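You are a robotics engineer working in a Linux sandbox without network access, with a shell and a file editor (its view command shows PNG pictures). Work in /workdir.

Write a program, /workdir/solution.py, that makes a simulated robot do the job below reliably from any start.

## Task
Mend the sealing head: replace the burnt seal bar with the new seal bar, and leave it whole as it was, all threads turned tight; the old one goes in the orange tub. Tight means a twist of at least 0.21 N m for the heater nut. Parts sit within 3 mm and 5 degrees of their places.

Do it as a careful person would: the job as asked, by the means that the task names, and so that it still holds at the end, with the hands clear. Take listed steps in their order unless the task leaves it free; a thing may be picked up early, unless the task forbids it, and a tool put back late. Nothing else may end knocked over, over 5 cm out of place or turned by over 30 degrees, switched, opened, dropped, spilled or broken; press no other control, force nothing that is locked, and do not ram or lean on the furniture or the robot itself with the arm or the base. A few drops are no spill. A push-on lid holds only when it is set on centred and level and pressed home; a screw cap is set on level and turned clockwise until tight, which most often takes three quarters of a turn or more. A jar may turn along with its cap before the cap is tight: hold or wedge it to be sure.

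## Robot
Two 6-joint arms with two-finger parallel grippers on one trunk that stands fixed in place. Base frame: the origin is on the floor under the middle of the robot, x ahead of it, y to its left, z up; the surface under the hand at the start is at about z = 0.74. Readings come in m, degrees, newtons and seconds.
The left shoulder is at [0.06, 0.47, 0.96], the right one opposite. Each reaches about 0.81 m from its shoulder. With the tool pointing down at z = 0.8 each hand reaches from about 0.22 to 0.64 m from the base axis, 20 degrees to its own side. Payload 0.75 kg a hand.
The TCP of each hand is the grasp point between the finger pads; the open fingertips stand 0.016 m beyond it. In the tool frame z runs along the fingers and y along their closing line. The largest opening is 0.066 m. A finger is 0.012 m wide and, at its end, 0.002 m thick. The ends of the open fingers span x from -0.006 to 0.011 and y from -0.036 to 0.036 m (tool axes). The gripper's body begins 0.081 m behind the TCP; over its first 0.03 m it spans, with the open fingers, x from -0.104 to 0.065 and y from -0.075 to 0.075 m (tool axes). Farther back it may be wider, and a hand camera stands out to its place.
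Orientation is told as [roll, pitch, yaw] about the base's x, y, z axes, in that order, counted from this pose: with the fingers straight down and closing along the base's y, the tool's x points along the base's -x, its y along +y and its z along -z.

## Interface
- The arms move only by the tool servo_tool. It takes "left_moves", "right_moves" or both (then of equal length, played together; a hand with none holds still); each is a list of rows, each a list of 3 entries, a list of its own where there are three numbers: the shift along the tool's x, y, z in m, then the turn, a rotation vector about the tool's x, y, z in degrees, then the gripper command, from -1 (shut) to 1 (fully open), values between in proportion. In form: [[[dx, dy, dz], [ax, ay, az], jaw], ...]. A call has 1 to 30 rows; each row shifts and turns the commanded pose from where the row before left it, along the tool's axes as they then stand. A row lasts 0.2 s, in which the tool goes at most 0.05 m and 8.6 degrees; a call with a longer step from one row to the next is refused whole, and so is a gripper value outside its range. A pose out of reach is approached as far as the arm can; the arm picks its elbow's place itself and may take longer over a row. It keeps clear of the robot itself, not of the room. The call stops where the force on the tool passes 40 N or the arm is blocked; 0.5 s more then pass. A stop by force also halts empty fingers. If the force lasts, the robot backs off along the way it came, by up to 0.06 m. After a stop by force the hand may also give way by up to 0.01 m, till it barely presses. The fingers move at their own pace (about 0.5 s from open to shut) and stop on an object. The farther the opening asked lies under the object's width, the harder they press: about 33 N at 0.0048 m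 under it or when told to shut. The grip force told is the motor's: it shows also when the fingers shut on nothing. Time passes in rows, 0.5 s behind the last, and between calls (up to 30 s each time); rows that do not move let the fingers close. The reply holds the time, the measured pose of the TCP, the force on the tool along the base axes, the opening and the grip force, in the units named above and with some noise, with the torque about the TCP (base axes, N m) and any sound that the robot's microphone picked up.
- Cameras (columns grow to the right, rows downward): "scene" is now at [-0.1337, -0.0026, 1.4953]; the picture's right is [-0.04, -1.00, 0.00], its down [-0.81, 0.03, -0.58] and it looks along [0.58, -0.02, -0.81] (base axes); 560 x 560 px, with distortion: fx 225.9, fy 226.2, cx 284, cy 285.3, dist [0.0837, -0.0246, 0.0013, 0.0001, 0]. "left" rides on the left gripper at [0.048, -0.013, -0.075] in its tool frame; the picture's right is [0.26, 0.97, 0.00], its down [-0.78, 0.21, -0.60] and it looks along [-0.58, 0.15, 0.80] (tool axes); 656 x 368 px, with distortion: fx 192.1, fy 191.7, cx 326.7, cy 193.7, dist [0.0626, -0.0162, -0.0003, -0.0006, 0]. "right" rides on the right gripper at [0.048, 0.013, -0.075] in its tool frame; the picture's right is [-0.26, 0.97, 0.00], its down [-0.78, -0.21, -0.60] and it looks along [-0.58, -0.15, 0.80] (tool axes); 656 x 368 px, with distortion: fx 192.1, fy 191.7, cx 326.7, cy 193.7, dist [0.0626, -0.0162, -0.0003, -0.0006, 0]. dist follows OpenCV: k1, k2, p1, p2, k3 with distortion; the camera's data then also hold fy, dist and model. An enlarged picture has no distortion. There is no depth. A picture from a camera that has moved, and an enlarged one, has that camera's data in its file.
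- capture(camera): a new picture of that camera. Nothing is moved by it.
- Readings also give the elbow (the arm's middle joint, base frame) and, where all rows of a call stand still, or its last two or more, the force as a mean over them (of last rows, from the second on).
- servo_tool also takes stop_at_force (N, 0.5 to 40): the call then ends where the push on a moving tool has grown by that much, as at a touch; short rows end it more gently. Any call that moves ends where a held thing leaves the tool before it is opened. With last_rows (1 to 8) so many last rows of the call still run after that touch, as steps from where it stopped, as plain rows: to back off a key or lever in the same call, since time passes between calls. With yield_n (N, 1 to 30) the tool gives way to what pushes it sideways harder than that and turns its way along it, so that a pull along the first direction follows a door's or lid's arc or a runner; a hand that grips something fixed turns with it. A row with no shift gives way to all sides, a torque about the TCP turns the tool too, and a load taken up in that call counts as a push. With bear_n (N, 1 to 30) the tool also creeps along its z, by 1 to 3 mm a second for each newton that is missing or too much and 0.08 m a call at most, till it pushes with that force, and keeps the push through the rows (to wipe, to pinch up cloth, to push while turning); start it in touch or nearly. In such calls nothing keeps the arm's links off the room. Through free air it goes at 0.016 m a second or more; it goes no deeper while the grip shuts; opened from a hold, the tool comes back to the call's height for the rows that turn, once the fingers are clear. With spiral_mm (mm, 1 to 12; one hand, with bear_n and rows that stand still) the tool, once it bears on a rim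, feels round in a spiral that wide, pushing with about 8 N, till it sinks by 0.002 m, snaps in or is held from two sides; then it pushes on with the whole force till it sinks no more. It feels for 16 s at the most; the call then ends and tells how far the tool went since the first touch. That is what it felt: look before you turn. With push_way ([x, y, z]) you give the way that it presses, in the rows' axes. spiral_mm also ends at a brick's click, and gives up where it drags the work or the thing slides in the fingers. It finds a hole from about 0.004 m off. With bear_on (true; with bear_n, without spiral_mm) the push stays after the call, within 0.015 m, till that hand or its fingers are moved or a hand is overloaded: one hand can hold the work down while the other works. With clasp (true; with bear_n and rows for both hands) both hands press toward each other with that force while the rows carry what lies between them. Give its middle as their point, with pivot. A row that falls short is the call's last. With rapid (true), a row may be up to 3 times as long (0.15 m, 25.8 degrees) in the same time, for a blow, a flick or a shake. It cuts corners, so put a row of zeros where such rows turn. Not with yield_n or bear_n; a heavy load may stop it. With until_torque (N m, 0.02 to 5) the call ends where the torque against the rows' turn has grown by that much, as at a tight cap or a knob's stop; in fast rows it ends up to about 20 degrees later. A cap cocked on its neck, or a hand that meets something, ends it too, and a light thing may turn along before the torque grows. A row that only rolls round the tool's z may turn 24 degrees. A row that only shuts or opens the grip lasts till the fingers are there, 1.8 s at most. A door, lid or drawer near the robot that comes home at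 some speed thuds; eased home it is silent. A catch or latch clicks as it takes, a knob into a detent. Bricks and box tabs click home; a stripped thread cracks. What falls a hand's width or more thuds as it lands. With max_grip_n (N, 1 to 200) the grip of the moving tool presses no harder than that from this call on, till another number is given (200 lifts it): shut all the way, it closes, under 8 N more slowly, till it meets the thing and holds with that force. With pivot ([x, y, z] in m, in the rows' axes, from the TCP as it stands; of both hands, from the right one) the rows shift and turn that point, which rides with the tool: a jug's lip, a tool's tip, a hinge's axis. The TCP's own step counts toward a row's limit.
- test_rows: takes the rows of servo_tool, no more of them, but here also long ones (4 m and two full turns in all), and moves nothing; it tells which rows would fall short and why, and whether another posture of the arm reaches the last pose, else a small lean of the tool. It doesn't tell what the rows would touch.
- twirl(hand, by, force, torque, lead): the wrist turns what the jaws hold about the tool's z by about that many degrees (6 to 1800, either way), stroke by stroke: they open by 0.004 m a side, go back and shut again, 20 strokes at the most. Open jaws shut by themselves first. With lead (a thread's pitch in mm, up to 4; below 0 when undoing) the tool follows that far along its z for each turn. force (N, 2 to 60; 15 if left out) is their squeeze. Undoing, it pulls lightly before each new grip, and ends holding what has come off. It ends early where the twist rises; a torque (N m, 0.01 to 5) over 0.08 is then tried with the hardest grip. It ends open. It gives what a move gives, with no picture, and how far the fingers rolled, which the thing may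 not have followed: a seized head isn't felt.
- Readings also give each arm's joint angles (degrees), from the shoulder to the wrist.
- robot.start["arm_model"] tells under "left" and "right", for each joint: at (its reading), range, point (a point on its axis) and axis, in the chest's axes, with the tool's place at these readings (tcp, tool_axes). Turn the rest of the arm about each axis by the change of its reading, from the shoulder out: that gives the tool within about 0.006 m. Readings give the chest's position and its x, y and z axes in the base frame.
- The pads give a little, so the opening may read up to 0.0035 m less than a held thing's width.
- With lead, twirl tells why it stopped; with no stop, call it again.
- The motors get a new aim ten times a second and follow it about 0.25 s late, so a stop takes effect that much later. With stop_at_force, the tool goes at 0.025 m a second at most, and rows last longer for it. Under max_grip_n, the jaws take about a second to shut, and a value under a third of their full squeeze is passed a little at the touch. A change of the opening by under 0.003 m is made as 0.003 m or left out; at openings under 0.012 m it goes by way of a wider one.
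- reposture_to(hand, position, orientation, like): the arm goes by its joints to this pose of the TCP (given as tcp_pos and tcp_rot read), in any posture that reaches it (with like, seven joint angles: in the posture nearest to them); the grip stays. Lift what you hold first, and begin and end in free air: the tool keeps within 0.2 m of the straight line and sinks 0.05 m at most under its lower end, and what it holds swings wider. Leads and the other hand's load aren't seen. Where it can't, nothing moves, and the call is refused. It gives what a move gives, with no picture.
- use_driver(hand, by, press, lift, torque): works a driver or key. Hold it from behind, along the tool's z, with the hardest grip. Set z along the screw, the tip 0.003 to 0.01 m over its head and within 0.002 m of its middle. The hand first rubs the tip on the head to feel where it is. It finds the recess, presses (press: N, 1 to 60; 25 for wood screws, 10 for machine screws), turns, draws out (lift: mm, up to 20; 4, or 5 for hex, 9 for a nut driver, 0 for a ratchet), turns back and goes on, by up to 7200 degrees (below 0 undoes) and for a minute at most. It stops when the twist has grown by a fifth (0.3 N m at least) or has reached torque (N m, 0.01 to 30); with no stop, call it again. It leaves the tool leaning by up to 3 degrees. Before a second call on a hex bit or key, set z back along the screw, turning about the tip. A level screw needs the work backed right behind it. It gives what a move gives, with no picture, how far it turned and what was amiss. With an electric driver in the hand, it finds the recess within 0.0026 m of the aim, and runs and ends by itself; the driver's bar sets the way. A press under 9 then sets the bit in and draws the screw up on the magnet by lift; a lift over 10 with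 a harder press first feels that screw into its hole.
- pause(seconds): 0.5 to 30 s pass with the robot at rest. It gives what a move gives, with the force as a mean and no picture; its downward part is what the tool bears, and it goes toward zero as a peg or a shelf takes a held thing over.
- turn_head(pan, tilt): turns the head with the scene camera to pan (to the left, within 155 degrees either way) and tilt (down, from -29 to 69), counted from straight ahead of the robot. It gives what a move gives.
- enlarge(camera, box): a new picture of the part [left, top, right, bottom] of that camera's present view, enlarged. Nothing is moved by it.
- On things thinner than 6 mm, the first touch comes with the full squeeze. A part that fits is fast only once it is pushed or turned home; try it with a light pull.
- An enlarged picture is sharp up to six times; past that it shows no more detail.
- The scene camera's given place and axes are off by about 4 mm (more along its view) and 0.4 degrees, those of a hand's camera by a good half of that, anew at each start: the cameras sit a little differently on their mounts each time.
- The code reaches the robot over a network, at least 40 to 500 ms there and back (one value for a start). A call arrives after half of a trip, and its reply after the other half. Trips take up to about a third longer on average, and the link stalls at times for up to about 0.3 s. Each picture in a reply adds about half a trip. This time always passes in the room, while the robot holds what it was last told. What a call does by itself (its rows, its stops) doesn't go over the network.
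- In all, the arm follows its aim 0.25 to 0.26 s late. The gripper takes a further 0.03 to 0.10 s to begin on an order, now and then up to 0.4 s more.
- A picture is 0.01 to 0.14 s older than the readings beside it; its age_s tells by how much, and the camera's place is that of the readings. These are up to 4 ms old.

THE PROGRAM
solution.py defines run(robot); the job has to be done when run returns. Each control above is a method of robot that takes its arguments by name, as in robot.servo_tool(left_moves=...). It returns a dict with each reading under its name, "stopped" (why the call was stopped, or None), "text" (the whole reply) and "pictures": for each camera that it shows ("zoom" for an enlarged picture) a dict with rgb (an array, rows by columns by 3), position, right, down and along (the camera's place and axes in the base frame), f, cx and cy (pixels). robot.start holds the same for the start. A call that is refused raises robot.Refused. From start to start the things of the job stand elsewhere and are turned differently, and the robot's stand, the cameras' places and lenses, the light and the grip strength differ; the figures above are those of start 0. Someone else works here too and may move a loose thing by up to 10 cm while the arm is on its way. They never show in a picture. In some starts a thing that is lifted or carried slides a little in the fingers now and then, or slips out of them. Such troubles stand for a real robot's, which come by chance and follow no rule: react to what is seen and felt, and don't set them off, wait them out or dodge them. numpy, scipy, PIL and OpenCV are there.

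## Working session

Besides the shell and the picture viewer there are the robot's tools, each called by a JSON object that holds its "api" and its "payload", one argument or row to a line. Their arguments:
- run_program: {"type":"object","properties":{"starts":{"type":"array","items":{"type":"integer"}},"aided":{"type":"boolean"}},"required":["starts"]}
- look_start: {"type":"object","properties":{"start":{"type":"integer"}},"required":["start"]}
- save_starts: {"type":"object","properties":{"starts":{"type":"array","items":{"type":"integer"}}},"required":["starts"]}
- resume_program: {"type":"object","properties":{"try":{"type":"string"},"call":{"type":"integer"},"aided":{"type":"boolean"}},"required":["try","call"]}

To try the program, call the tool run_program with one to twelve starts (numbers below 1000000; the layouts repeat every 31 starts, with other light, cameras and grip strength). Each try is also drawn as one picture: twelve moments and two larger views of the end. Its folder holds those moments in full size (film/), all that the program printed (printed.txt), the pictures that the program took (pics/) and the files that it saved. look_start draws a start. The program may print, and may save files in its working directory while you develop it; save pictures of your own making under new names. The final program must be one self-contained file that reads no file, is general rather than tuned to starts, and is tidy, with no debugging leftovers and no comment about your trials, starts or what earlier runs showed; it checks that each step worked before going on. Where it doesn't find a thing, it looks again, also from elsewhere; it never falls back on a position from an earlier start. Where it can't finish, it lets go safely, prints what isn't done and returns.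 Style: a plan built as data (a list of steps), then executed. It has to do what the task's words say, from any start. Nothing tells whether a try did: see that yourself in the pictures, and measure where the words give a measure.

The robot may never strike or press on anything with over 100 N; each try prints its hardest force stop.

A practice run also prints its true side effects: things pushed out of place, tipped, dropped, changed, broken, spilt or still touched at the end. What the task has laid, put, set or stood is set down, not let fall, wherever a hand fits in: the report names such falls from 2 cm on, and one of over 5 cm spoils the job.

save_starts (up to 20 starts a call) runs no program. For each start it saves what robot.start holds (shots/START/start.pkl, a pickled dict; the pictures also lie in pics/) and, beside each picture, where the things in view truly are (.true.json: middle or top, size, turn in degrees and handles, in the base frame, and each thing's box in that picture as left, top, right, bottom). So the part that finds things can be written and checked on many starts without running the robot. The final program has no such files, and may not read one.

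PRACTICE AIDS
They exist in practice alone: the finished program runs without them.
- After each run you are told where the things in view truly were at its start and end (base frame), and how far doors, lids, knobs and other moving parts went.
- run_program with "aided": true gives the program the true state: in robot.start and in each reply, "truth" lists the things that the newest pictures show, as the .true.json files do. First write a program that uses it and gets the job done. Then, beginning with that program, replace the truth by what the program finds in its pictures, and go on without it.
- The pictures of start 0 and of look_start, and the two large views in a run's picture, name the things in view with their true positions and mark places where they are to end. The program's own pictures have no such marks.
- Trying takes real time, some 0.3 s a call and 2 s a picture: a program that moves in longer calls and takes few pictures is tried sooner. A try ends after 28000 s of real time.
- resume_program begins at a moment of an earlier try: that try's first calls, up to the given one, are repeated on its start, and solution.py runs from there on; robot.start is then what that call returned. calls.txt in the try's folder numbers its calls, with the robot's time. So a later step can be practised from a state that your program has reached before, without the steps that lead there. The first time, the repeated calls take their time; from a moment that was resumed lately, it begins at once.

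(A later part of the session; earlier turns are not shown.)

```bash
cd /workdir; sed -n 520,1150p solution.py
```

```text
    if start is not None:
        x[:3], x[3:6] = (inv(T) @ start)[:3, 3], rotvec(inv(T) @ start)

    def pixels(x, points, loose):
        if len(x) > 6:
            points = np.where(loose, apply(level(x[6], x[7], 0, x[8]), points), points)
        return view.pixels(apply(M @ pose(x[:3], turn(x[3:6])), points))

    for reach in reaches:
        found = outline(view, M @ pose(x[:3], turn(x[3:6])), solids, 5.0)
        if not found:
            return T, 0.0
        points, normals, worth = (np.concatenate([f[k] for f in found]) for k in (1, 3, 4))
        loose = np.concatenate([np.full((len(p), 1), s.loose) for s, p, *_ in found])
        offset, strength = np.hstack([edges(view.channel(s.channel), pixels(x, p, s.loose), n, reach)
                                      for s, p, _, n, _ in found])
        trust = worth * np.clip((strength - 0.06) / 0.12, 0, 1)
        targets = pixels(x, points, loose) + offset[:, None] * normals

        def misses(x):
            return ((pixels(x, points, loose) - targets) * normals).sum(1)

        for k in range(4):
            miss = misses(x)
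            J = np.array([misses(x + 1e-6 * e) - miss for e in np.eye(len(x))]).T / 1e-6
            scale = max(0.7, reach / (2 + 1.5 * k))
            w = trust / (1 + (miss / scale) ** 2) ** 2 / (3 * scale) ** 2
            x = x - np.linalg.solve(J.T @ (J * w[:, None]) + prior, J.T @ (w * miss) + prior @ x)
    return T @ pose(x[:3], turn(x[3:6])), float(trust[np.abs(misses(x)) < 1.5].sum() / max(worth.sum(), 15))


def support(view, T, solids):
    """What speaks for the solids lying at T: the outline that shows, less some of what is missing."""
    total = 0.0
    for solid, _, uv, normals, worth in outline(view, inv(view.pose) @ T, solids, 3.0):
        offset, strength = edges(view.channel(solid.channel), uv, normals, 3)
        total += worth @ (np.clip((strength - 0.04) / 0.1, 0, 1) * (np.abs(offset) < 1.5) - 0.3)
    return total


def guesses(view, T, solids, spread, twists, count=4):
    """The best poses among those with the thing shifted across the view and turned on its foot."""
    reach = spread * view.f[0]
    step = max(1.5, reach / 22)
    shifts = np.stack(np.meshgrid(*[np.arange(-reach, reach + 0.01, step)] * 2), -1)
    slopes, peaks = {}, []
    for twist in twists:
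        M = inv(view.pose) @ T @ level(0, 0, 0, twist)
        score = np.zeros(shifts.shape[:2], np.float32)
        for solid, points, uv, normals, worth in outline(view, M, solids, 8.0):
            if solid.channel not in slopes:
                soft = cv2.GaussianBlur(view.channel(solid.channel), (0, 0), step)
                slopes[solid.channel] = [cv2.Sobel(soft, -1, 1 - k, k, scale=-step / 3.2) for k in (0, 1)]
            places = uv[:, None] + shifts.reshape(-1, 2) * M[2, 3] / apply(M, points)[:, None, 2:]
            drop = sum(sample(slopes[solid.channel][k], places) * normals[:, k, None, None] for k in (0, 1))
            score += (worth @ (np.clip(size_of(drop), -0.1, 0.3) - 0.1)).reshape(score.shape)
        tops = np.argwhere(score >= cv2.dilate(score, np.ones((5, 5))))
        peaks += [(score[i, j], shifts[i, j], M) for i, j in tops]
    peaks.sort(key=lambda peak: -peak[0])
    return [view.pose @ pose(np.r_[shift / view.f * M[2, 3], 0]) @ M for _, shift, M in peaks[:count]]


def best(results):
    return max(results, key=lambda result: result[1])


def search(view, T, solids, slack, spread, twists=(0,), count=4):
    """The best fit within `spread`, as an angle seen from the camera, of the pose T."""
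    return best(fit(view, T, solids, slack, start=S) for S in [T] + guesses(view, T, solids, spread, twists, count))


# ---------------------------------------------------------------- shapes
# Each thing's frame lies in the middle of its underside, with x along it and z up.

def box(half_x, ys, zs, chamfer=0.0):
    lo, hi = np.array([-half_x, ys[0], zs[0]]), np.array([half_x, ys[1], zs[1] + 1e-5])
    signs = np.array([[a, b, c] for a in (-1, 1) for b in (-1, 1) for c in (-1, 1)])
    return np.vstack([(lo + hi) / 2 + signs * ((hi - lo) / 2 - chamfer * (1 - axis))
                      for axis in np.eye(3)[:3 if chamfer else 1]])


def ring(x, y, radius, zs, n=16):
    a = np.arange(n) * 2 * np.pi / n
    return np.vstack([np.c_[x + radius * np.cos(a), y + radius * np.sin(a), np.full(n, z)] for z in zs])


def mark(points, channel, weight=1.0):
    return Solid(points, channel, weight, opaque=False)


def fingers(width):
    """The corners of both fingers in the tool's frame, from the tips back."""
    rows = [(0.016, -0.0021, 0.0077, 0.0, 0.002), (-0.02, -0.0155, 0.0143, 0.0036, 0.019),
            (-0.06, -0.03, 0.025, 0.0036, 0.035)]
    points = np.array([[x, y + width / 2, z] for z, *xy in rows for x in xy[:2] for y in xy[2:]])
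    return np.array([points * [1, side, 1] for side in (-1, 1)])


BODY = np.array([[x, y, -0.081] for x in np.linspace(-0.104, 0.065, 8) for y in np.linspace(-0.075, 0.075, 6)])


def hand(width):
    """Points all over the fingers and the front of the gripper's body."""
    return np.vstack([zoom(fingers(width).reshape(2, 3, 4, 3), (1, 4, 1, 1), order=1).reshape(-1, 3), BODY])


def fingertips(width):
    return [Solid(finger[:8], "dark", opaque=False, keep=lambda p: p[:, 2] > -0.016) for finger in fingers(width)]


def screws(xs, y, z, radius, channel, weight=1.0):
    return [mark(ring(x, y, radius, [z], 12), channel, weight) for x in xs]


def flats(half_x, half_y, zs, weight=1.0):
    return [mark(box(half_x, (-half_y, half_y), (z, z)), "any", weight) for z in zs]


def bar(channel):
    return [Solid(box(0.0293, (-0.0118, 0.0118), (0.0008, 0.0194), 0.0004), channel),
            *flats(0.029, 0.0115, [0.0196]), *screws((-0.018, 0.018), 0, 0.0199, 0.0024, "any")]


def ribbed_bar(channel, contrast):
    return [Solid(box(0.0296, (-0.0118, 0.0118), (0.003, 0.0197), 0.0006), channel),
            *[Solid(box(0.0285, ys, (0, 0.003)), "any", 0.5 * contrast) for ys in ((-0.0105, -0.008), (0.008, 0.0105))],
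            *flats(0.0293, 0.0115, (0.0033, 0.0196), 0.6 * contrast),
            *screws((-0.018, 0.018), 0, 0.0199, 0.0024, "any", 3 * contrast)]


STUD_X, STUD_TOP = 0.0541, 0.076
CARRIER = [
    Solid(box(0.085, (-0.048, 0.048), (0, 0.0195))),
    mark(box(0.086, (-0.0485, 0.0485), (0.0197, 0.0197)), "not green", 0.15),
    mark(box(0.04, (-0.0411, -0.0315), (0.0221, 0.0221)), "yellow"),
    Solid(box(0.021, (0.034, 0.046), (0.022, 0.031))),
    *screws((-0.014, 0, 0.014), 0.0398, 0.0311, 0.0023, "yellow"),
    *[Solid(ring(x, 0, 0.0038, [0.022, 0.0755], 8)) for x in (-STUD_X, STUD_X)],
    *[mark(ring(x, 0, 0.003, [STUD_TOP]), "any", 2.0) for x in (-STUD_X, STUD_X)],
]
POCKET = [Solid(box(half_x, ys, (0.022, 0.0288), 0.001) + [side * x, 0, 0], "red", 0.6)
          for side in (-1, 1) for x, half_x, ys in [(0.02315, 0.00785, (0.0131, 0.0172)),
                                                    (0.02315, 0.00785, (-0.0172, -0.0131)),
                                                    (0.03375, 0.00275, (-0.0172, 0.0172))]]
BLOCK = [
    Solid(box(0.07, (-0.0147, 0.0147), (-0.0007, 0.0184)), "red"),
    Solid(box(0.0305, (-0.0114, 0.0114), (0.018, 0.0265), 0.002), "not red", 0.5),
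    *screws((-0.02, 0.02), 0, 0.0269, 0.0026, "yellow"),
    *screws((-STUD_X, STUD_X), 0, 0.0184, 0.0048, "not red"),
]
for piece in BLOCK:
    piece.loose = True
PLAY = [0.0008, 0.0008, 0.8 * DEG]       # of the block on its studs
WHOLE_BLOCK = [
    Solid(box(0.07, (-0.0147, 0.0147), (0, 0.0184)), "red", 0.5), *flats(0.07, 0.0147, (0, 0.0184), 0.5),
    Solid(box(0.0305, (-0.0114, 0.0114), (0.018, 0.0265), 0.001), "any"), *BLOCK[2:4],
    *[hole for z in (0, 0.0184) for hole in screws((-STUD_X, STUD_X), 0, z, 0.0048, "any")],
]
NUT = [
    Solid(ring(0, 0, 0.0149, [0.006, 0.018], 24), "any", 0.4), Solid(ring(0, 0, 0.0087, [0, 0.006]), "any", 0.5),
    *[mark(ring(0, 0, radius, [z], 24), "any", weight)
      for radius, z, weight in ((0.0149, 0.018, 1), (0.0149, 0.006, 1), (0.0042, 0.018, 2), (0.0045, 0, 2))],
]
RIM = np.vstack([ring(x, y, 0.01, [0.035]) for x in (-0.065, 0.065) for y in (-0.045, 0.045)])
TUB = [mark(RIM, "warm"), mark(RIM, "any", 0.5),
       *[Solid(box(half_x, (y - half_y, y + half_y), (0.003, 0.034)) + [x, 0, 0]) for side in (-1, 1)
         for x, y, half_x, half_y in [(side * 0.073, 0, 0.001, 0.045), (0, side * 0.053, 0.065, 0.001)]]]
DECK = Solid(box(0.18, (-0.7, 0.7), (0.7, 0.845)))       # of the robot, in the base frame


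def gold(light, red, blue):
    return (blue < -0.08) & (red > -0.06) & (red < -0.7 * blue)


def orange(light, red, blue):
    return (red > 0.1) & (blue < -0.4 * red) & (red > -0.6 * blue) & (light > 0.1)


def scarlet(light, red, blue):
    return (red > 0.35) & (blue > -0.4 * red)


def brown(light, red, blue):
    return (light < 0.1) & (red > 0.03) & (blue < 0)


def steel(light, red, blue):
    return (light > 0.2) & (np.hypot(red, blue) < 0.15)


def painted(light, red, blue):
    return scarlet(light, red, blue) | gold(light, red, blue) & (blue < -0.2)


@dataclass(eq=False)
class Thing:
    """Something on the table, and what is known of it."""
    name: str
    solids: list
    colour: object                # tells its colour in the map
    length: float                 # half its length
    patch: float                  # half the width of its coloured patch
    repeats: int                  # how often its shape repeats in a full turn
    rating: float = 0.9           # the least rating at which it counts as found in the map
    alone: bool = True            # small, so that free ground shows around it
    width: float = 0.0            # between the fingers
    height: float = 0.02
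    details: list = None          # its solids with all that tells which way up it lies
    faces: tuple = (0, 90, 180)   # the rolls, in degrees, at which it may lie on flat ground
    uprights: int = 1             # how many of the ways up in a full roll will do
    grip: float = 0.0             # height of the grasp point over its underside
    seat: tuple = (0, 0, 0)       # its place in the head
    entry: float = 0.0            # the height over its seat at which it first meets the head
    thread: float = 0.0           # the last part of that height, which it is screwed down
    close_fit: bool = False       # it has next to no play in its seat
    rise: float = 0.0             # how far it now stands over its seat
    to_go: float = 0.0            # the angle by which it is yet to be run down
    fitted: bool = False          # in the head, as against lying at `pose`
    pose: np.ndarray = None       # as if it lay level
    lean: np.ndarray = field(default_factory=lambda: np.eye(4))     # from there to how it truly lies
    before: np.ndarray = None     # while it is carried or lost: the map's colours from before that
    sightings: list = field(default_factory=list)                   # where searches put it since it was last held

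    def place(self, T):
        middle = np.array([0, 0, self.height / 2])
        self.pose = level(*apply(T, middle) - middle, yaw_of(T))
        self.lean = inv(self.pose) @ T

    def shape(self, T):
        """What is to be seen of it at T."""
        return placed(self.details if self.fallen() else self.solids, T, seen=True)

    def fallen(self):
        return tilt_of(self.lean) > 20 * DEG

    def slant(self, T):
        """The roll that has to be undone to stand it up from T; upside down, it counts as above 0."""
        return (wrap(roll_of(T) * self.uprights - 45 * DEG) + 45 * DEG) / self.uprights

    def corners(self, T):
        return apply(T, corners_of(self.solids))

    def lowest(self, T):
        return self.corners(T)[:, 2].min()

    def twists(self, most=180):
        """The turns of up to so many degrees at which it looks different."""
        return np.array([a for a in range(-most, most + 1, 10) if -180 < a * self.repeats <= 180]) * DEG

    def lies_at(self, T):
        return (self.pose is not None and norm(T[:2, 3] - self.pose[:2, 3]) < 0.025
                and abs(wrap((yaw_of(T) - yaw_of(self.pose)) * self.repeats)) < 12 * DEG * self.repeats)


def make_things():
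    nut = dict(solids=NUT, details=NUT, colour=steel, length=0.0145, patch=0.008, repeats=36, width=0.0284,
               height=0.018, faces=(0, 45, 90, 180), grip=0.02, entry=0.016, thread=0.007, fitted=True)
    seal = dict(length=0.03, patch=0.008, repeats=2, width=0.0234, grip=0.024, seat=(0, 0, 0.022), entry=0.007,
                close_fit=True)
    return {thing.name: thing for thing in (
        Thing("head", CARRIER, painted, 0.085, 0.012, 1, rating=0.5, alone=False),
        Thing("tub", TUB, orange, 0.075, 0.03, 2, rating=0.5, alone=False),
        Thing("heater block", BLOCK, scarlet, 0.07, 0.008, 2, width=0.0294, height=0.026, details=WHOLE_BLOCK,
              grip=0.021, seat=(0, 0, 0.042), entry=0.034, fitted=True),
        Thing("burnt bar", bar("dark"), brown, details=ribbed_bar("dark", 0.5), uprights=4, fitted=True, **seal),
        Thing("new bar", bar("yellow"), gold, details=ribbed_bar("yellow", 1), **seal),
        Thing("left nut", seat=(-STUD_X, 0, 0.06), **nut),
        Thing("right nut", seat=(STUD_X, 0, 0.06), **nut))}


# ---------------------------------------------------------------- the table from above

def disc(cells):
    return cv2.getStructuringElement(cv2.MORPH_ELLIPSE, (cells, cells))


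def opened(mask, cells):
    """The mask without all that is narrower than this."""
    return cv2.morphologyEx(mask.astype(np.uint8), cv2.MORPH_OPEN, disc(cells))


class Survey:
    """A map of the table, made of three enlarged pictures of the scene camera."""
    CELL, FAR, LEFT = 0.002, 0.74, 0.56
    STRIPS = np.array([-0.36, 0.0, 0.36])

    def __init__(self, views):
        self.views = views
        y, x = np.meshgrid(np.arange(self.LEFT, -self.LEFT, -self.CELL), np.arange(self.FAR, 0.16, -self.CELL))
        self.points = np.dstack([x, y, np.full_like(x, TABLE)])
        colour = np.choose(np.abs(y[..., None] - self.STRIPS).argmin(-1)[..., None], [
            sample(view.channel("any"), view.pixels(apply(inv(view.pose), self.points))) for view in views])
        self.colour = colour = cv2.GaussianBlur(colour, (0, 0), 1.0)
        tint = -colour[..., 1:].mean(-1)
        usual = np.median(tint[tint > 0.06])
        self.green = self.stretches((tint > 0.3 * usual) & (colour[..., 1] < -0.1 * usual), 0.002)
        self.top = cv2.fillConvexPoly(np.zeros_like(self.green), cv2.convexHull(cv2.findNonZero(self.green)), 1)
        slope = norm(np.dstack(np.gradient(colour * [0.5, 1, 1], axis=(0, 1))))
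        board = self.stretches((slope < 0.012) & (self.green < self.top), 0.03)
        self.ground = self.green | board
        bulk = cv2.dilate(opened(np.pad(self.ground, 51) == 0, 51), disc(5))[51:-51, 51:-51]
        self.lumps = opened((self.ground < self.top) & (bulk == 0), 7) > 0       # small things on open ground
< truncated lines 303-347 >
...he best pose on the table close to T, and the share of the outline that shows there."""
        T, score = search(self.view_of(T), T, solids, [0.01, 0.01, 0.001, 0.01, 0.01, 0.3], 0.015, SMALL_TWISTS, 2)
        return level(*T[:2, 3], TABLE, yaw_of(T)), score

    def find(self, thing, solids, patches):
        """The poses at which a thing may lie, and their ratings: its outline is tried on the best patches."""
        found = []
        places = self.along_rays(self.points, TABLE + corners_of(solids)[:, 2].max() / 2)
        for _ in range(6):
            peak = np.unravel_index(patches.argmax(), patches.shape)
            if patches[peak] < 0.12:
                break
            T = level(*places[peak][:2], TABLE)
            rough = [level(*self.along_rays(guess[:3, 3], TABLE), yaw_of(guess))
                     for guess in guesses(self.view_of(T), T, solids, 0.015 + 0.6 * thing.length, thing.twists())]
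            T, score = best(self.refine(T, solids) for T in rough)
            if thing.repeats == 1:
                T, score = best([(T, score), self.refine(T @ level(0, 0, 0, np.pi), solids)])
            found.append((T, score + patches[peak] / 2))
            patches[norm(places - places[peak]) < 0.02 + thing.length] = 0
        return found

    def relief(self, solids, margin, floor):
        """For each cell: how high these solids reach over it or within a margin of it."""
        layer = np.full(self.top.shape, floor, np.float32)
        for points in sorted((solid.points for solid in solids), key=lambda points: points[:, 2].max()):
            cv2.fillConvexPoly(layer, cv2.convexHull(self.cells(points).round().astype(np.int32)), points[:, 2].max())
        return cv2.dilate(layer, disc(2 * round(margin / self.CELL) + 1))

    def depths(self, relief, points):
        """How far each of these points lies under the relief."""
        return self.read(relief, points[None])[0] - points[:, 2]

    def clearance(self, corners):
        """How far each cell is from all that stands on the green, but for the thing with these corners."""
        return self.distances(self.green | (self.distances(self.top) < 0.01) | self.cover(corners))


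# ---------------------------------------------------------------- looking

WORKPLACE = np.array([0.36, 0.0])
WIDE, NARROW = 0.17, 0.05      # how far round its expected place a thing is sought, as an angle at the camera
FAINT, PLAIN = 45, 80          # the support at which a sighting is worth a try, and at which a search ends


def grip_on(T, height, yaw=0.0):
    return T @ level(0, 0, height, yaw) @ pose(R=DOWN)


def rolled(degrees):
    return pose(R=turn([degrees * DEG, 0, 0]))


def way_it_lies(views, thing, spots, faces, taken):
    """A thing's pose, on one of these faces and near one of these spots but not a taken one; and its support."""
    middle = pose((0, 0, -thing.height / 2))
    solids, rough = placed(thing.details, middle, seen=True), []

    def merit(view, T):
        core = apply(inv(view.pose) @ T, 0.6 * corners_of(solids))
        buried = T[2, 3] < TABLE or max(screen.depth(core) for screen in view.screens) > 0.002
        return 0 if buried or norm(taken - T[:3, 3]).min() < 0.018 else support(view, T, solids)

    def judge(T):
        fits = [search(view, T, solids, [0.006] * 3 + [10 * DEG] * 3, 0.08, count=2)[0] for view in views]
        scores = list(map(merit, views, fits))
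        return fits[np.argmax(scores)], sum(scores)

    for view in views:
        found = []
        for face in faces:
            shape = placed(solids, rolled(face), seen=True)
            for spot, twist in product(spots, np.arange(0, 360 / (1 if face % 180 else thing.repeats), 30)):
                for guess in guesses(view, pose(spot), shape, 0.2, (twist + np.array([-10, 0, 10])) * DEG, 2):
                    T = fit(view, guess, shape, [0.015] * 3 + [20 * DEG] * 3)[0] @ rolled(face)
                    found.append((T, merit(view, T)))
        rough += [T for T, _ in sorted(found, key=lambda result: -result[1])[:4]]
    T, score = best(map(judge, rough))
    for _ in range(2):
        T, score = best([(T, score)] + [judge(T @ rolled(face)) for face in (0, 90, 180, -90)])
    return T @ middle, score


class Job:
    """The robot and what it knows of the table."""

    def __init__(self, robot):
        self.robot, self.reading = robot, robot.start
        self.arms = {side: Arm(self, side) for side in ("left", "right")}
        self.lens = View(robot.start["pictures"]["scene"])
        self.things = make_things()
        self.head, self.tub = self.things["head"], self.things["tub"]
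        self.chart, self.charted, self.home = None, False, None
        self.aspect = 15 * DEG

    def call(self, name, **arguments):
        reply = getattr(self.robot, name)(**arguments)
        if "left_tcp_pos" in reply:
            self.reading = reply
        return reply

    def enlarge(self, camera, lens, points, margin):
        uv = lens.pixels(apply(inv(lens.pose), points))
        lo = np.clip(uv.min(0) - margin, 0, lens.size - 30)
        hi = np.clip(uv.max(0) + margin, lo + 30, lens.size)
        reply = self.call("enlarge", camera=camera, box=[int(k) for k in (*lo, *hi)])
        return View(reply["pictures"]["zoom"])

    def solids(self, thing, doubtful=None):
        """A thing's shape; for the head, with the parts that are in it now, of which a doubtful one only hides."""
        if thing is not self.head:
            return thing.solids
        parts = [solid for part in self.things.values() if part.fitted for solid in placed(
            part.solids, raised(pose(part.seat), part.rise), seen=not part.close_fit and part is not doubtful)]
        return CARRIER + parts + ([] if self.things["heater block"].fitted else POCKET)

    def corners(self, thing):
        return apply(thing.pose @ thing.lean, corners_of(self.solids(thing)))

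    def others(self, thing):
        return [other for other in self.things.values() if other is not thing and other.pose is not None]

    def obstacles(self, thing, filled=False):
        """The solids of the deck and of all else that lies on the table; the tub may count as filled."""
        return [DECK] + [solid for other in self.others(thing)
                         for solid in placed(self.solids(other), other.pose @ other.lean, seen=filled)]

    def seat(self, part):
        return self.head.pose @ pose(part.seat)

    def place_of(self, thing):
        return raised(self.seat(thing), thing.rise) if thing.fitted else thing.pose

    def nearest_arm(self, *poses):
        return min(self.arms.values(), key=lambda arm: max(map(arm.distance, poses)))

    def stand_back(self, arm):
        """Take the hand to its own side, out of the scene camera's view and the other arm's way."""
        rest = grip_on(level(0.28, 0.44 * np.sign(arm.chain.shoulder[1]), TABLE), 0.21)
        T = arm.pose()
        if norm(T[:2, 3] - rest[:2, 3]) > 0.04 or T[2, 3] < rest[2, 3] - 0.04:
            if T[2, 3] < TABLE + 0.12:
                arm.move(backed(T, TABLE + 0.13 - T[2, 3]), pace=0.015)
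            arm.move(rest, pace=0.045)

    def make_way_for(self, arm):
        for other in self.arms.values():
            if other is not arm:
                self.stand_back(other)

    def survey(self):
        """Map the table, unless nothing has been moved since the last map."""
        if self.charted:
            return
        for arm in self.arms.values():
            self.stand_back(arm)
        self.chart = Survey([self.enlarge("scene", self.lens, box(0.29, (y - 0.2, y + 0.2), (TABLE, TABLE + 0.05))
                                          + [0.46, 0, 0], 4) for y in Survey.STRIPS])
        self.locate(self.head)
        self.locate(self.tub)
        self.charted = True

    def covered(self, things):
        return np.any([self.chart.cover(self.corners(thing)) for thing in things] + [self.chart.top < 0], 0)

    def lose(self, thing):
        """From now on the thing is to be sought where it was, and wherever the map has changed."""
        place = self.chart.cover(thing.corners(self.place_of(thing)))
        thing.before = np.where(place[..., None], np.inf, self.chart.colour)

    def may_lie_at(self, thing, T):
        """A part cannot lie where another one does, nor a large thing where the ground shows."""
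        if thing.alone:
            return not any(other.alone and other.lies_at(T) for other in self.others(thing))
        return self.chart.ground[self.chart.cover(thing.corners(T))].mean() < 0.65

    def locate(self, thing):
        """Find a thing in the map. What a hand has measured stays, unless the thing has moved."""
        others, lost = self.others(thing), thing.before is not None
        if thing.fallen() and not lost:
            return
        patches = self.chart.patches(thing, self.covered(others))
        if lost:
            patches = np.maximum(patches / 3, self.chart.changes(thing, self.covered(o for o in others if o.alone)))
        elif thing.pose is not None:
            patches *= norm(self.chart.points - thing.pose[:3, 3]) < 0.15 + thing.length
        found = self.chart.find(thing, self.solids(thing), patches)
        if not thing.alone and thing.pose is not None:
            found.append(self.chart.refine(thing.pose, self.solids(thing)))
        found = sorted(((thing.pose, rating + 0.15) if thing.lies_at(T) else (T, rating)
                        for T, rating in found if self.may_lie_at(thing, T)), key=lambda result: -result[1])
        T = best([(thing.pose, thing.rating)] + found)[0]
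        if thing.alone and (T is None or lost):
            self.seek(thing, [T for T, _ in found if self.nearest_arm(T).distance(T) < 0.7][:4] + self.blind_spots())
        elif T is None:
            raise Trouble(f"the {thing.name} is not to be seen", 2)
        elif T is not thing.pose:
            thing.place(T)

    def blind_spots(self):
        """Where the map may fail to show a part: on or behind the head, and behind the robot's deck."""
        return ([self.head.pose @ pose((x, y, 0)) for x in (-0.05, 0.05) for y in (-0.04, 0.04)]
                + [level(0.205, y, TABLE) for y in sorted(np.linspace(-0.32, 0.32, 9), key=abs)])

    def seek(self, part, places):
        """Look for a part at these places with a hand camera; a sighting that led nowhere before counts less."""
        results, self.aspect = [(None, FAINT)], -self.aspect
        for T in places:
            if best(results)[1] < PLAIN:
                T, score = self.examine(part, apply(T, [0, 0, part.height / 2]))
                results.append((T, score * 0.7 ** sum(norm(gap(T, S)[:3]) < 0.03 for S in part.sightings)))
        if best(results)[0] is None:
            raise Trouble(f"the {part.name} is not to be seen", len(places) // 4)
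        part.sightings.append(best(results)[0])
        part.place(part.sightings[-1])
        part.before = None

    def examine(self, part, place):
        """Look at a place of the map from three sides; by the head, the part may lie higher up and leaning."""
        by_head = self.near_head(place, 0.13)
        spots = self.chart.along_rays(place, TABLE + np.array([[0.015], [0.038], [0.07]])[:3 if by_head else 1])
        arm, views = self.nearest_arm(pose(spots.mean(0))), []
        x, y, _ = spots.mean(0) - arm.chain.shoulder
        reach = np.clip(np.hypot(x, y), 0.28, 0.58)
        over = level(*arm.chain.shoulder[:2], TABLE, np.arctan2(y, x)) @ pose((reach, 0, 0))
        sides = np.array([90, 0, -90]) * DEG + self.aspect
        if place[0] < 0.27:       # the deck is in the way on one side
            sides = sides / 2 + np.pi - yaw_of(over)
        self.make_way_for(arm)
        arm.opening = 0.066
        arm.move(at_height(arm.pose(), max(arm.pose()[2, 3], TABLE + 0.11)))
        for side in sides:
            arm.move(grip_on(over, 0.12, side) @ pose((0.06, 0, 0)), pace=0.045)
            if by_head and (inv(arm.pose()) @ self.head.pose)[0, 3] < 0:
                with suppress(Trouble):
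                    self.look_at_head(arm, WIDE)
            around = [Solid(ring(*spot[:2], part.length, [spot[2]]), "any", opaque=False) for spot in spots]
            views.append(self.picture(arm, np.eye(4), around, 0.22, self.obstacles(part)))
        taken = np.array([apply(self.place_of(other), [0, 0, other.height / 2]) for other in self.things.values()
                          if other.alone and other is not part and (other.fitted or other.pose is not None)])
        return way_it_lies(views, part, spots, (0, 45, 90, 135, 180) if by_head else part.faces, taken)

    def near_head(self, point, distance=0.17):
        return norm(point[:2] - self.head.pose[:2, 3]) < distance

    def picture(self, arm, T, solids, spread, obstacles=()):
        """A hand camera's view of the solids at this pose, past obstacles and the part in that hand."""
        view = arm.view(apply(T, corners_of([solid for solid in solids if solid.channel])), 8 + 190 * spread)
        view.screens += placed(obstacles, inv(view.pose))
        if arm.load:
            view.screens += placed(arm.load.solids, inv(view.pose) @ arm.carried())
        return view

    def look_at(self, arm, thing, spread):
        """Measure a thing that lies loose."""
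        solids, wide = placed(thing.details or thing.solids, thing.lean, seen=True), spread > NARROW
        slack = [0.02, 0.02, 0.01, 6 * DEG, 6 * DEG, 15 * DEG] if wide else [0.005] * 3 + [6 * DEG] * 3
        view = self.picture(arm, thing.pose, solids, spread)
        T, score = search(view, thing.pose, solids, slack, spread, thing.twists(10 * wide))
        if score < (0.45 if thing.thread and not thing.fallen() else 0.35):
            self.lose(thing)
            raise Trouble(f"the {thing.name} is not where it was")
        thing.place(T @ thing.lean)

    def look_at_head(self, arm, spread, doubtful=None):
        """Measure the head. As it stands level on the table, it also shows the errors of the arm's readings."""
        old, tight = self.head.pose, arm.sighted
        solids = self.solids(self.head, doubtful)
        view = self.picture(arm, old, solids, spread)
        T, score = search(view, old, solids, [0.02, 0.02, 0.006, 2 * DEG, 2 * DEG, 10 * DEG] + PLAY, spread,
                          SMALL_TWISTS)
        if score < 0.5 or not tight:
            other, better = search(view, old, solids, [0.03, 0.03, 0.015, 6 * DEG, 6 * DEG, 15 * DEG] + PLAY, WIDE,
                                   np.arange(-8, 9, 4) * DEG)
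            if better > score + 0.1 * tight - 0.05:
                T, score, tight = other, better, False
        if score < 0.35:
            raise Trouble("the head is not where it was")
        seen, q, before = inv(arm.pose()) @ T, arm.joints(), arm.offsets
        give = np.array([0.05, 0.05, 0.5] if arm.sighted else [0.007, 0.007, 0.5 * DEG])

        def head(x):
            return level(*(old[:2, 3] + x[6:8]), TABLE, yaw_of(old) + x[8])

        def misses(x):
```

```bash
cd /workdir; sed -n 1150,1500p solution.py
```

```text
        def misses(x):
            return np.r_[gap(arm.chain.fk(q + x[:6]) @ seen, head(x)) / ([3e-4] * 3 + [0.004] * 3),
                         (x[:6] - before) / ((0.5 if tight else 2.5) * DEG), x[6:] / give]

        x = least_squares(misses, np.r_[before, 0, 0, 0]).x
        arm.offsets, arm.sighted, self.head.pose = x[:6], True, head(x)

    def look_at_seat(self, arm, part):
        """Measure how a part sits in the head: its pose against its seat."""
        self.look_at_head(arm, WIDE, part)
        seat, spread = self.place_of(part), 0.08
        slack = [0.001, 0.001, 0.008, DEG, DEG, DEG] if part.thread else [0.002, 0.002, 0.003] + [4 * DEG] * 3
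        T, score = search(self.picture(arm, seat, part.solids, spread), seat, part.solids, slack, spread)
        if score < 0.35:
            raise Trouble(f"the {part.name} does not show in its place")
        return inv(self.seat(part)) @ T

    def look_at_load(self, arm):
        """Measure how the held part sits between the fingers."""
        tool, solids = arm.pose(), arm.load.shape(arm.held)
        view = arm.view(apply(tool, corners_of(solids)), 22)
        slack = [0.006, 0.002, 0.006, 0.4 * DEG, (4 if arm.load.thread else 8) * DEG, 0.4 * DEG]
        T, score = search(view, tool, solids, slack, 0.08)
        for pitch in np.array([10, -10, 20, -20]) * DEG:
            if score < 0.55:
                T, score = best([(T, score), search(view, tool @ pose(R=turn([0, pitch, 0])), solids, slack, 0.08)])
        if score < 0.35:
            raise Trouble(f"the {arm.load.name} does not show in the hand")
        arm.held = inv(tool) @ T @ arm.held


# ---------------------------------------------------------------- handling

LONGEST = 0.583          # the arm's span, shoulder to wrist, at which it still works well
BOARD = 0.008            # its thickness
TIP, NOD = 52 * DEG, 24 * DEG    # the tool's lean when it tips a fallen part over, and back when it takes it
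CLEARANCE = 0.0096       # of the open fingers around a part, both sides together
STROKE, PITCH = 330 * DEG, 0.00125
RUN_DOWN = 1950 * DEG    # from the top of its thread, a nut surely turns this far before it bears
SNUG, FIRM, TIGHT = 0.15, 0.25, 0.34     # N m, as read with the wrist's own friction


def grasp_for(arm, poses, height, yaws=(0, np.pi), longest=LONGEST, nod=0.0, hindrance=lambda G: 0):
    """The tool's pose on a thing that is to be held at all these poses: upright, or leaning to reach."""
    def cost(option):
        yaw, pitch, roll = option
        G = backed(grip_on(np.eye(4), height - 0.008, yaw) @ pose(R=turn([roll, pitch, 0])), 0.008)
        excess = 40 * max(0, max(arm.chain.span(T @ G) for T in poses) - longest) + 100 * hindrance(G)
        return excess + abs(pitch - nod) + 3 * abs(roll) + 0.3 * abs(np.sin(yaw - yaws[0])), G

    def handiness(option):
        return option[0] + 0.05 * sum(arm.chain.posture(T @ option[1])[5] ** 2 for T in poses)

    leans = [(pitch * DEG, roll * DEG) for pitch in range(-36, 37, 3) for roll in (0, -8, 8)]
    return min((min((cost((yaw, *lean)) for lean in leans), key=lambda option: option[0]) for yaw in yaws),
               key=handiness)[1]


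def close_in(arm, target, look, distances=(0.085, 0.03)):
    """Go to the pose that `target` gives, looking from each of two distances on the way."""
    for distance, spread in zip(distances, (WIDE, NARROW)):
        arm.move(backed(target(), distance))
        look(spread)
    arm.move(backed(target(), 0.021), pace=0.01)
    arm.settle(backed(target(), 0.021), 0.002, 0.004)
    arm.move(target(), pace=0.008)
    if (inv(arm.pose()) @ target())[2, 3] > 0.007:
        raise Trouble("the fingers have met something")
    arm.settle(target(), 0.001)


def close_in_on_seat(job, arm, part, G):
    job.make_way_for(arm)
    arm.opening = part.width + CLEARANCE
    close_in(arm, lambda: job.place_of(part) @ G, lambda spread: job.look_at_head(arm, spread),
             (0.15 - part.seat[2] - part.grip, max(0.03, 0.1 - part.seat[2] - part.grip)))


def check_width(arm, width, name, margin=0.003):
    if abs(arm.width() - width) > margin:
        raise Trouble(f"the {name} is not between the fingers")


def take_hold(arm, part, T):
    """Shut the fingers on the part that lies at T, which squares it up and centres it between them."""
    held = inv(arm.pose()) @ T
    line = held[1, :3]
    axis = line * ([1, 1, 0] if part.thread and abs(line[2]) < 0.7 else np.abs(line) == np.abs(line).max())
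    held = pose(R=turn(np.cross(held[:3, :3] @ axis / norm(axis), [0, 1, 0]))) @ held
    ys = part.corners(held)[:, 1]
    arm.grip(0)
    check_width(arm, np.ptp(ys), part.name, 0.003 if part.fitted else 0.012)
    arm.held, arm.gauge = pose((0, -(ys.min() + ys.max()) / 2, 0)) @ held, arm.width()


def safe_heights(job, arm, tools):
    """For each pose of the tool: the least height at which the hand and its load keep clear of all else."""
    part, relief = arm.load, job.chart.relief(job.obstacles(arm.load, filled=True), 0.014, TABLE + BOARD)
    load = [box(x, (-part.width / 2, part.width / 2), (0, part.height)) for x in np.linspace(0, part.length, 5)]
    points = np.vstack([apply(arm.held, np.vstack(load)), hand(arm.width())])
    return np.array([T[2, 3] + job.chart.depths(relief, apply(T, points)).max() + 0.013 for T in tools])


def rise_clear(job, arm):
    height = safe_heights(job, arm, [arm.pose()])[0]
    for _ in range(2):
        if arm.pose()[2, 3] < height - 0.004:
            arm.move(at_height(arm.pose(), height), pace=0.005)


def lift(job, arm, part):
    """Raise the gripped part till it is free, and see how it sits in the hand."""
    arm.load, part.fitted, part.rise, part.pose, part.sightings = part, False, 0.0, None, []
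    rise_clear(job, arm)
    check_width(arm, arm.gauge, part.name, 0.012)
    arm.gauge = arm.width()
    job.look_at_load(arm)


def pick_from_table(job, arm, part):
    """Take a loose part, clear of all else; one that has fallen over, best by its ends."""
    short, slant = part.length < 0.032, part.slant(part.lean)
    yaws, nod = np.arange(0, 360, 15 if part.thread else 90 if short else 180) * DEG, 0.0
    if short and abs(slant) > 20 * DEG:
        yaws, nod = np.array([-np.sign(slant) * 90, 0, 180]) * DEG, min(NOD, abs(slant))
    relief = job.chart.relief(job.obstacles(part), 0.004, 0.0)

    def opening(G):
        return min(0.066, np.ptp(part.corners(inv(G) @ part.lean)[:, 1]) + 0.018)

    def hindrance(G):
        return norm(np.maximum(0, job.chart.depths(relief, apply(part.pose @ G, hand(opening(G))))))

    G = grasp_for(arm, [part.pose], part.grip, yaws, nod=nod, hindrance=hindrance)
    job.make_way_for(arm)
    arm.opening = opening(G)
    close_in(arm, lambda: part.pose @ G, lambda spread: job.look_at(arm, part, spread))
    job.lose(part)
    take_hold(arm, part, part.pose @ part.lean)
    lift(job, arm, part)


def pick_from_head(job, arm, part):
    """Take a part out of the head, if a light pull shows it to be free."""
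    close_in_on_seat(job, arm, part, grasp_for(arm, [job.seat(part)], part.grip))
    take_hold(arm, part, job.place_of(part))
    start = arm.pose()
    arm.move(raised(start, 0.016), pace=0.004, free=False)
    if arm.pose()[2, 3] < start[2, 3] + 0.006:
        part.rise /= 2
        raise Trouble(f"the {part.name} is stuck in the head")
    job.lose(part)
    lift(job, arm, part)


def strain(arm, T):
    """How awkward it is to hold the load at T: by a twisted or folded wrist, or a long span."""
    tool = T @ inv(arm.held)
    bend, twist = arm.chain.posture(tool)[4:]
    excess = [abs(twist) - 160 * DEG, abs(bend - 70 * DEG) - 40 * DEG, arm.chain.span(tool) - LONGEST]
    return 0.3 * abs(twist) + np.maximum(0, excess) @ [10, 30, 100]


def handiest(arm, T, lean=np.eye(4)):
    return min(T @ lean, T @ level(0, 0, 0, np.pi) @ lean, key=lambda T: strain(arm, T))


def stance(arm):
    """How the held part is to meet the table: upright, or tipped towards that as far as the hand can lean."""
    hanging = pose(R=DOWN) @ arm.held
    lean = rolled((roll_of(hanging) - np.clip(arm.load.slant(hanging), -TIP, TIP)) / DEG)
    return raised(lean, -arm.load.lowest(lean))


def free_spot(job, arm, partner=None):
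    """A pose for the held part on open ground: handy for this arm, or else within a partner's reach as well."""
    chart, lean, options = job.chart, stance(arm), []
    space = chart.distances(chart.ground * (chart.relief(job.obstacles(arm.load), 0, 0) == 0))
    points, body = chart.points[::3, ::3], apply(lean @ inv(arm.held), BODY)
    needs = [((x, 0, 0), 0) for x in np.linspace(-1, 1, 5) * arm.load.length] + [(p, 0.03) for p in body if p[2] < 0.05]
    reach, distance = norm(points[..., :2] - arm.chain.shoulder[:2]), norm(points[..., :2] - WORKPLACE)
    excess = [reach - 0.46, 0.3 - reach, points[..., 0] - 0.47, 0.3 - points[..., 0], 0.2 - distance]
    if partner:
        excess = [reach - 0.58, norm(points[..., :2] - partner.chain.shoulder[:2]) - 0.58]
    for yaw in np.arange(0, 360, 30) * DEG:
        room = np.min([chart.read(space, points + turn([0, 0, yaw]) @ p) + spare for p, spare in needs], 0)
        cost = (distance + 4 * np.maximum(0, excess).sum(0)
                + 12 * np.maximum(0, 0.05 - room) + 60 * np.maximum(0, 0.034 - room))
        x, y, _ = points[np.unravel_index(cost.argmin(), cost.shape)]
        on_board = not chart.green[tuple(chart.cells([x, y]).round().astype(int)[::-1])]
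        T = level(x, y, TABLE + BOARD * on_board, yaw) @ lean
        options.append((cost.min() + 0.05 * strain(arm, T), T))
    return min(options, key=lambda option: option[0])[1]


def check_load(arm):
    check_width(arm, arm.gauge, arm.load.name)


def carry_over(job, arm, T):
    """Bring the held part to T, or just clear of what lies there; on the way it stays low, lest it fall far."""
    rise_clear(job, arm)
    tools = [arm.chain.fk(q) for q in arm.chain.course(arm.joints() + arm.offsets, T @ inv(arm.held), 0.01)]
    heights = maximum_filter1d(safe_heights(job, arm, tools), 3)
    heights[[0, -1]] = np.maximum(heights[[0, -1]], [tools[0][2, 3], tools[-1][2, 3]])
    arm.move(*map(at_height, tools, heights), pace=0.011)
    check_load(arm)


def release(arm):
    arm.grip(min(0.066, arm.width() + CLEARANCE))
    arm.load = None


def set_down(job, arm, T):
    """Stand the held part at T, and see that it stays there."""
    part, job.charted = arm.load, False
    carry_over(job, arm, raised(T, 0.015))
    with suppress(Trouble):
        job.look_at_load(arm)
    arm.move(raised(T, -0.004) @ inv(arm.held), pace=0.008, free=False)
    check_load(arm)
    if part.lowest(arm.carried()) > part.lowest(T) + 0.013:
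        job.chart.ground[job.chart.cover(part.corners(T))] = 0
        raise Trouble(f"something lies under the {part.name}")
    part.place(pose(arm.carried()[:3, 3], T[:3, :3]))
    arm.relax()
    release(arm)
    arm.move(backed(arm.pose(), 0.035), pace=0.01)
    if abs(part.slant(T)) > 5 * DEG:
        return job.seek(part, [part.pose])
    part.before = None
    job.look_at(arm, part, WIDE)


def sits_square(arm):
    """Whether the held part is fit to be put into the head."""
    return (tilt_of(pose(R=DOWN) @ arm.held) < 6 * DEG and abs(arm.held[0, 3]) < 0.005
            and abs(arm.held[2, 3] - arm.load.grip) < 0.0065 and abs(arm.gauge - arm.load.width) < 0.003)


def way_in(job, arm):
    """The turn of the held part in its seat.

    A nut tips easily about the fingers' closing line. That line is laid along the arm, the way
    that the hand is pushed when it meets something.
    """
    part, seat = arm.load, job.seat(arm.load)
    if not part.thread:
        return inv(seat) @ handiest(arm, seat)

    def cost(twist):
        tool = seat @ twist @ inv(arm.held)
        return abs(np.cos(arm.chain.posture(tool)[5])) - tool[:2, 0] @ (seat - job.head.pose)[:2, 3]

    return min((level(0, 0, 0, yaw) for yaw in np.arange(0, 360, 10) * DEG), key=cost)


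def look_past_load(job, arm, tool):
    """Measure the head from beside this pose of the tool; past a long part, from farther off at first."""
    aside = 0.6 * arm.load.length * np.sign((inv(tool) @ pose(arm.chain.shoulder))[1, 3])
    shifts = [(-0.033, 0, 0)] if arm.load.thread else [(0, 2 * aside, 0), (0.025, aside, 0)]
    for shift, spread in zip(shifts, (WIDE, NARROW)):
        carry_over(job, arm, at_height(tool @ pose(shift) @ arm.held, TABLE + 0.095))
        job.look_at_head(arm, spread)


def insert(job, arm):
    """Lower the held part into its place in the head, and let it go once it is seen to be there."""
    part, twist = arm.load, way_in(job, arm)

    def tool(height):
        return job.seat(part) @ twist @ pose((0, 0, height)) @ inv(arm.held)

    def height(along=0.0):
        return apply(arm.carried(), [along, 0, 0])[2] - job.seat(part)[2, 3]

    def look():
        """Measure afresh how high the part's higher end stands over its seat."""
        check_load(arm)
        job.look_at_load(arm)
        if part.close_fit:
            job.look_at_head(arm, NARROW)
        return max(height(-part.length), height(part.length))

    for _ in range(4):
        look_past_load(job, arm, tool(0))
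        arm.move(tool(part.entry + 0.008), pace=0.01)
        look()
        if not sits_square(arm):
            break
        arm.settle(tool(part.entry + 0.005), 0.0005)
        arm.move(tool(part.entry - 0.007), pace=0.003, free=False)
        if look() > part.entry - 0.003:
            arm.feel_in()
            if look() > part.entry - 0.003:
                continue
        if part.close_fit:
            arm.wiggle()
        else:
            arm.move(raised(arm.pose(), part.thread - 0.003 - height()), pace=0.004, free=False)
        if (height() + look()) / 2 < part.thread + (0.0015 if part.close_fit else 0.0035):
            release(arm)
            part.fitted, part.rise, part.lean, part.before, job.charted = True, part.thread, pose(), None, False
            return arm.move(backed(arm.pose(), 0.03), pace=0.008)
    raise Trouble(f"the {part.name} does not go in")


def centre_on(job, arm, nut):
    """Bring the open fingers round a nut on its stud, so that it lies on the wrist's axis."""
    sits = job.look_at_seat(arm, nut)
    nut.rise = np.clip((nut.rise + sits[2, 3]) / 2, 0, nut.thread)
    x, y, _ = apply(job.seat(nut), sits[:3, 3])
    target = grip_on(level(x, y, job.seat(nut)[2, 3]), turning_height(nut), yaw_of(arm.pose()) + np.pi)
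    arm.settle(target, 0.0008, 0.0015, 3)
    arm.relax()


def turning_height(nut):
    """The grasp point's height over the seat, at which the fingertips clear the block's top plate."""
    return 0.0245 + 0.6 * nut.rise


def wind_back(job, arm, nut, to):
    arm.relax()
    arm.roll(to, nut.width + CLEARANCE, until_torque=0.3)
    centre_on(job, arm, nut)


def reach_for(job, nut):
    """Bring the nearer hand round a nut on its stud; return that arm."""
    arm = job.nearest_arm(job.seat(nut))
    close_in_on_seat(job, arm, nut, grasp_for(arm, [job.seat(nut)], turning_height(nut) - nut.rise))
    job.charted = False
    return arm


def spin(job, arm, nut, angle):
    """Turn a nut by strokes of the wrist: anticlockwise for an angle over 0, else only till it bears."""
    strokes = int(abs(angle) / STROKE) + 1
    half, lead = angle / strokes / 2, PITCH * angle / strokes / (2 * np.pi)
    for _ in range(strokes):
        wind_back(job, arm, nut, -half)
        free = arm.roll(half, 0, 0.002 - lead, **({"until_torque": SNUG} if angle < 0 else {}))
        check_width(arm, nut.width, nut.name)
        nut.rise, nut.to_go = np.clip(nut.rise + lead, 0, nut.thread), nut.to_go + 2 * half
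        if angle < 0 and not free:
            return


def twist(job, arm, nut, torque):
```

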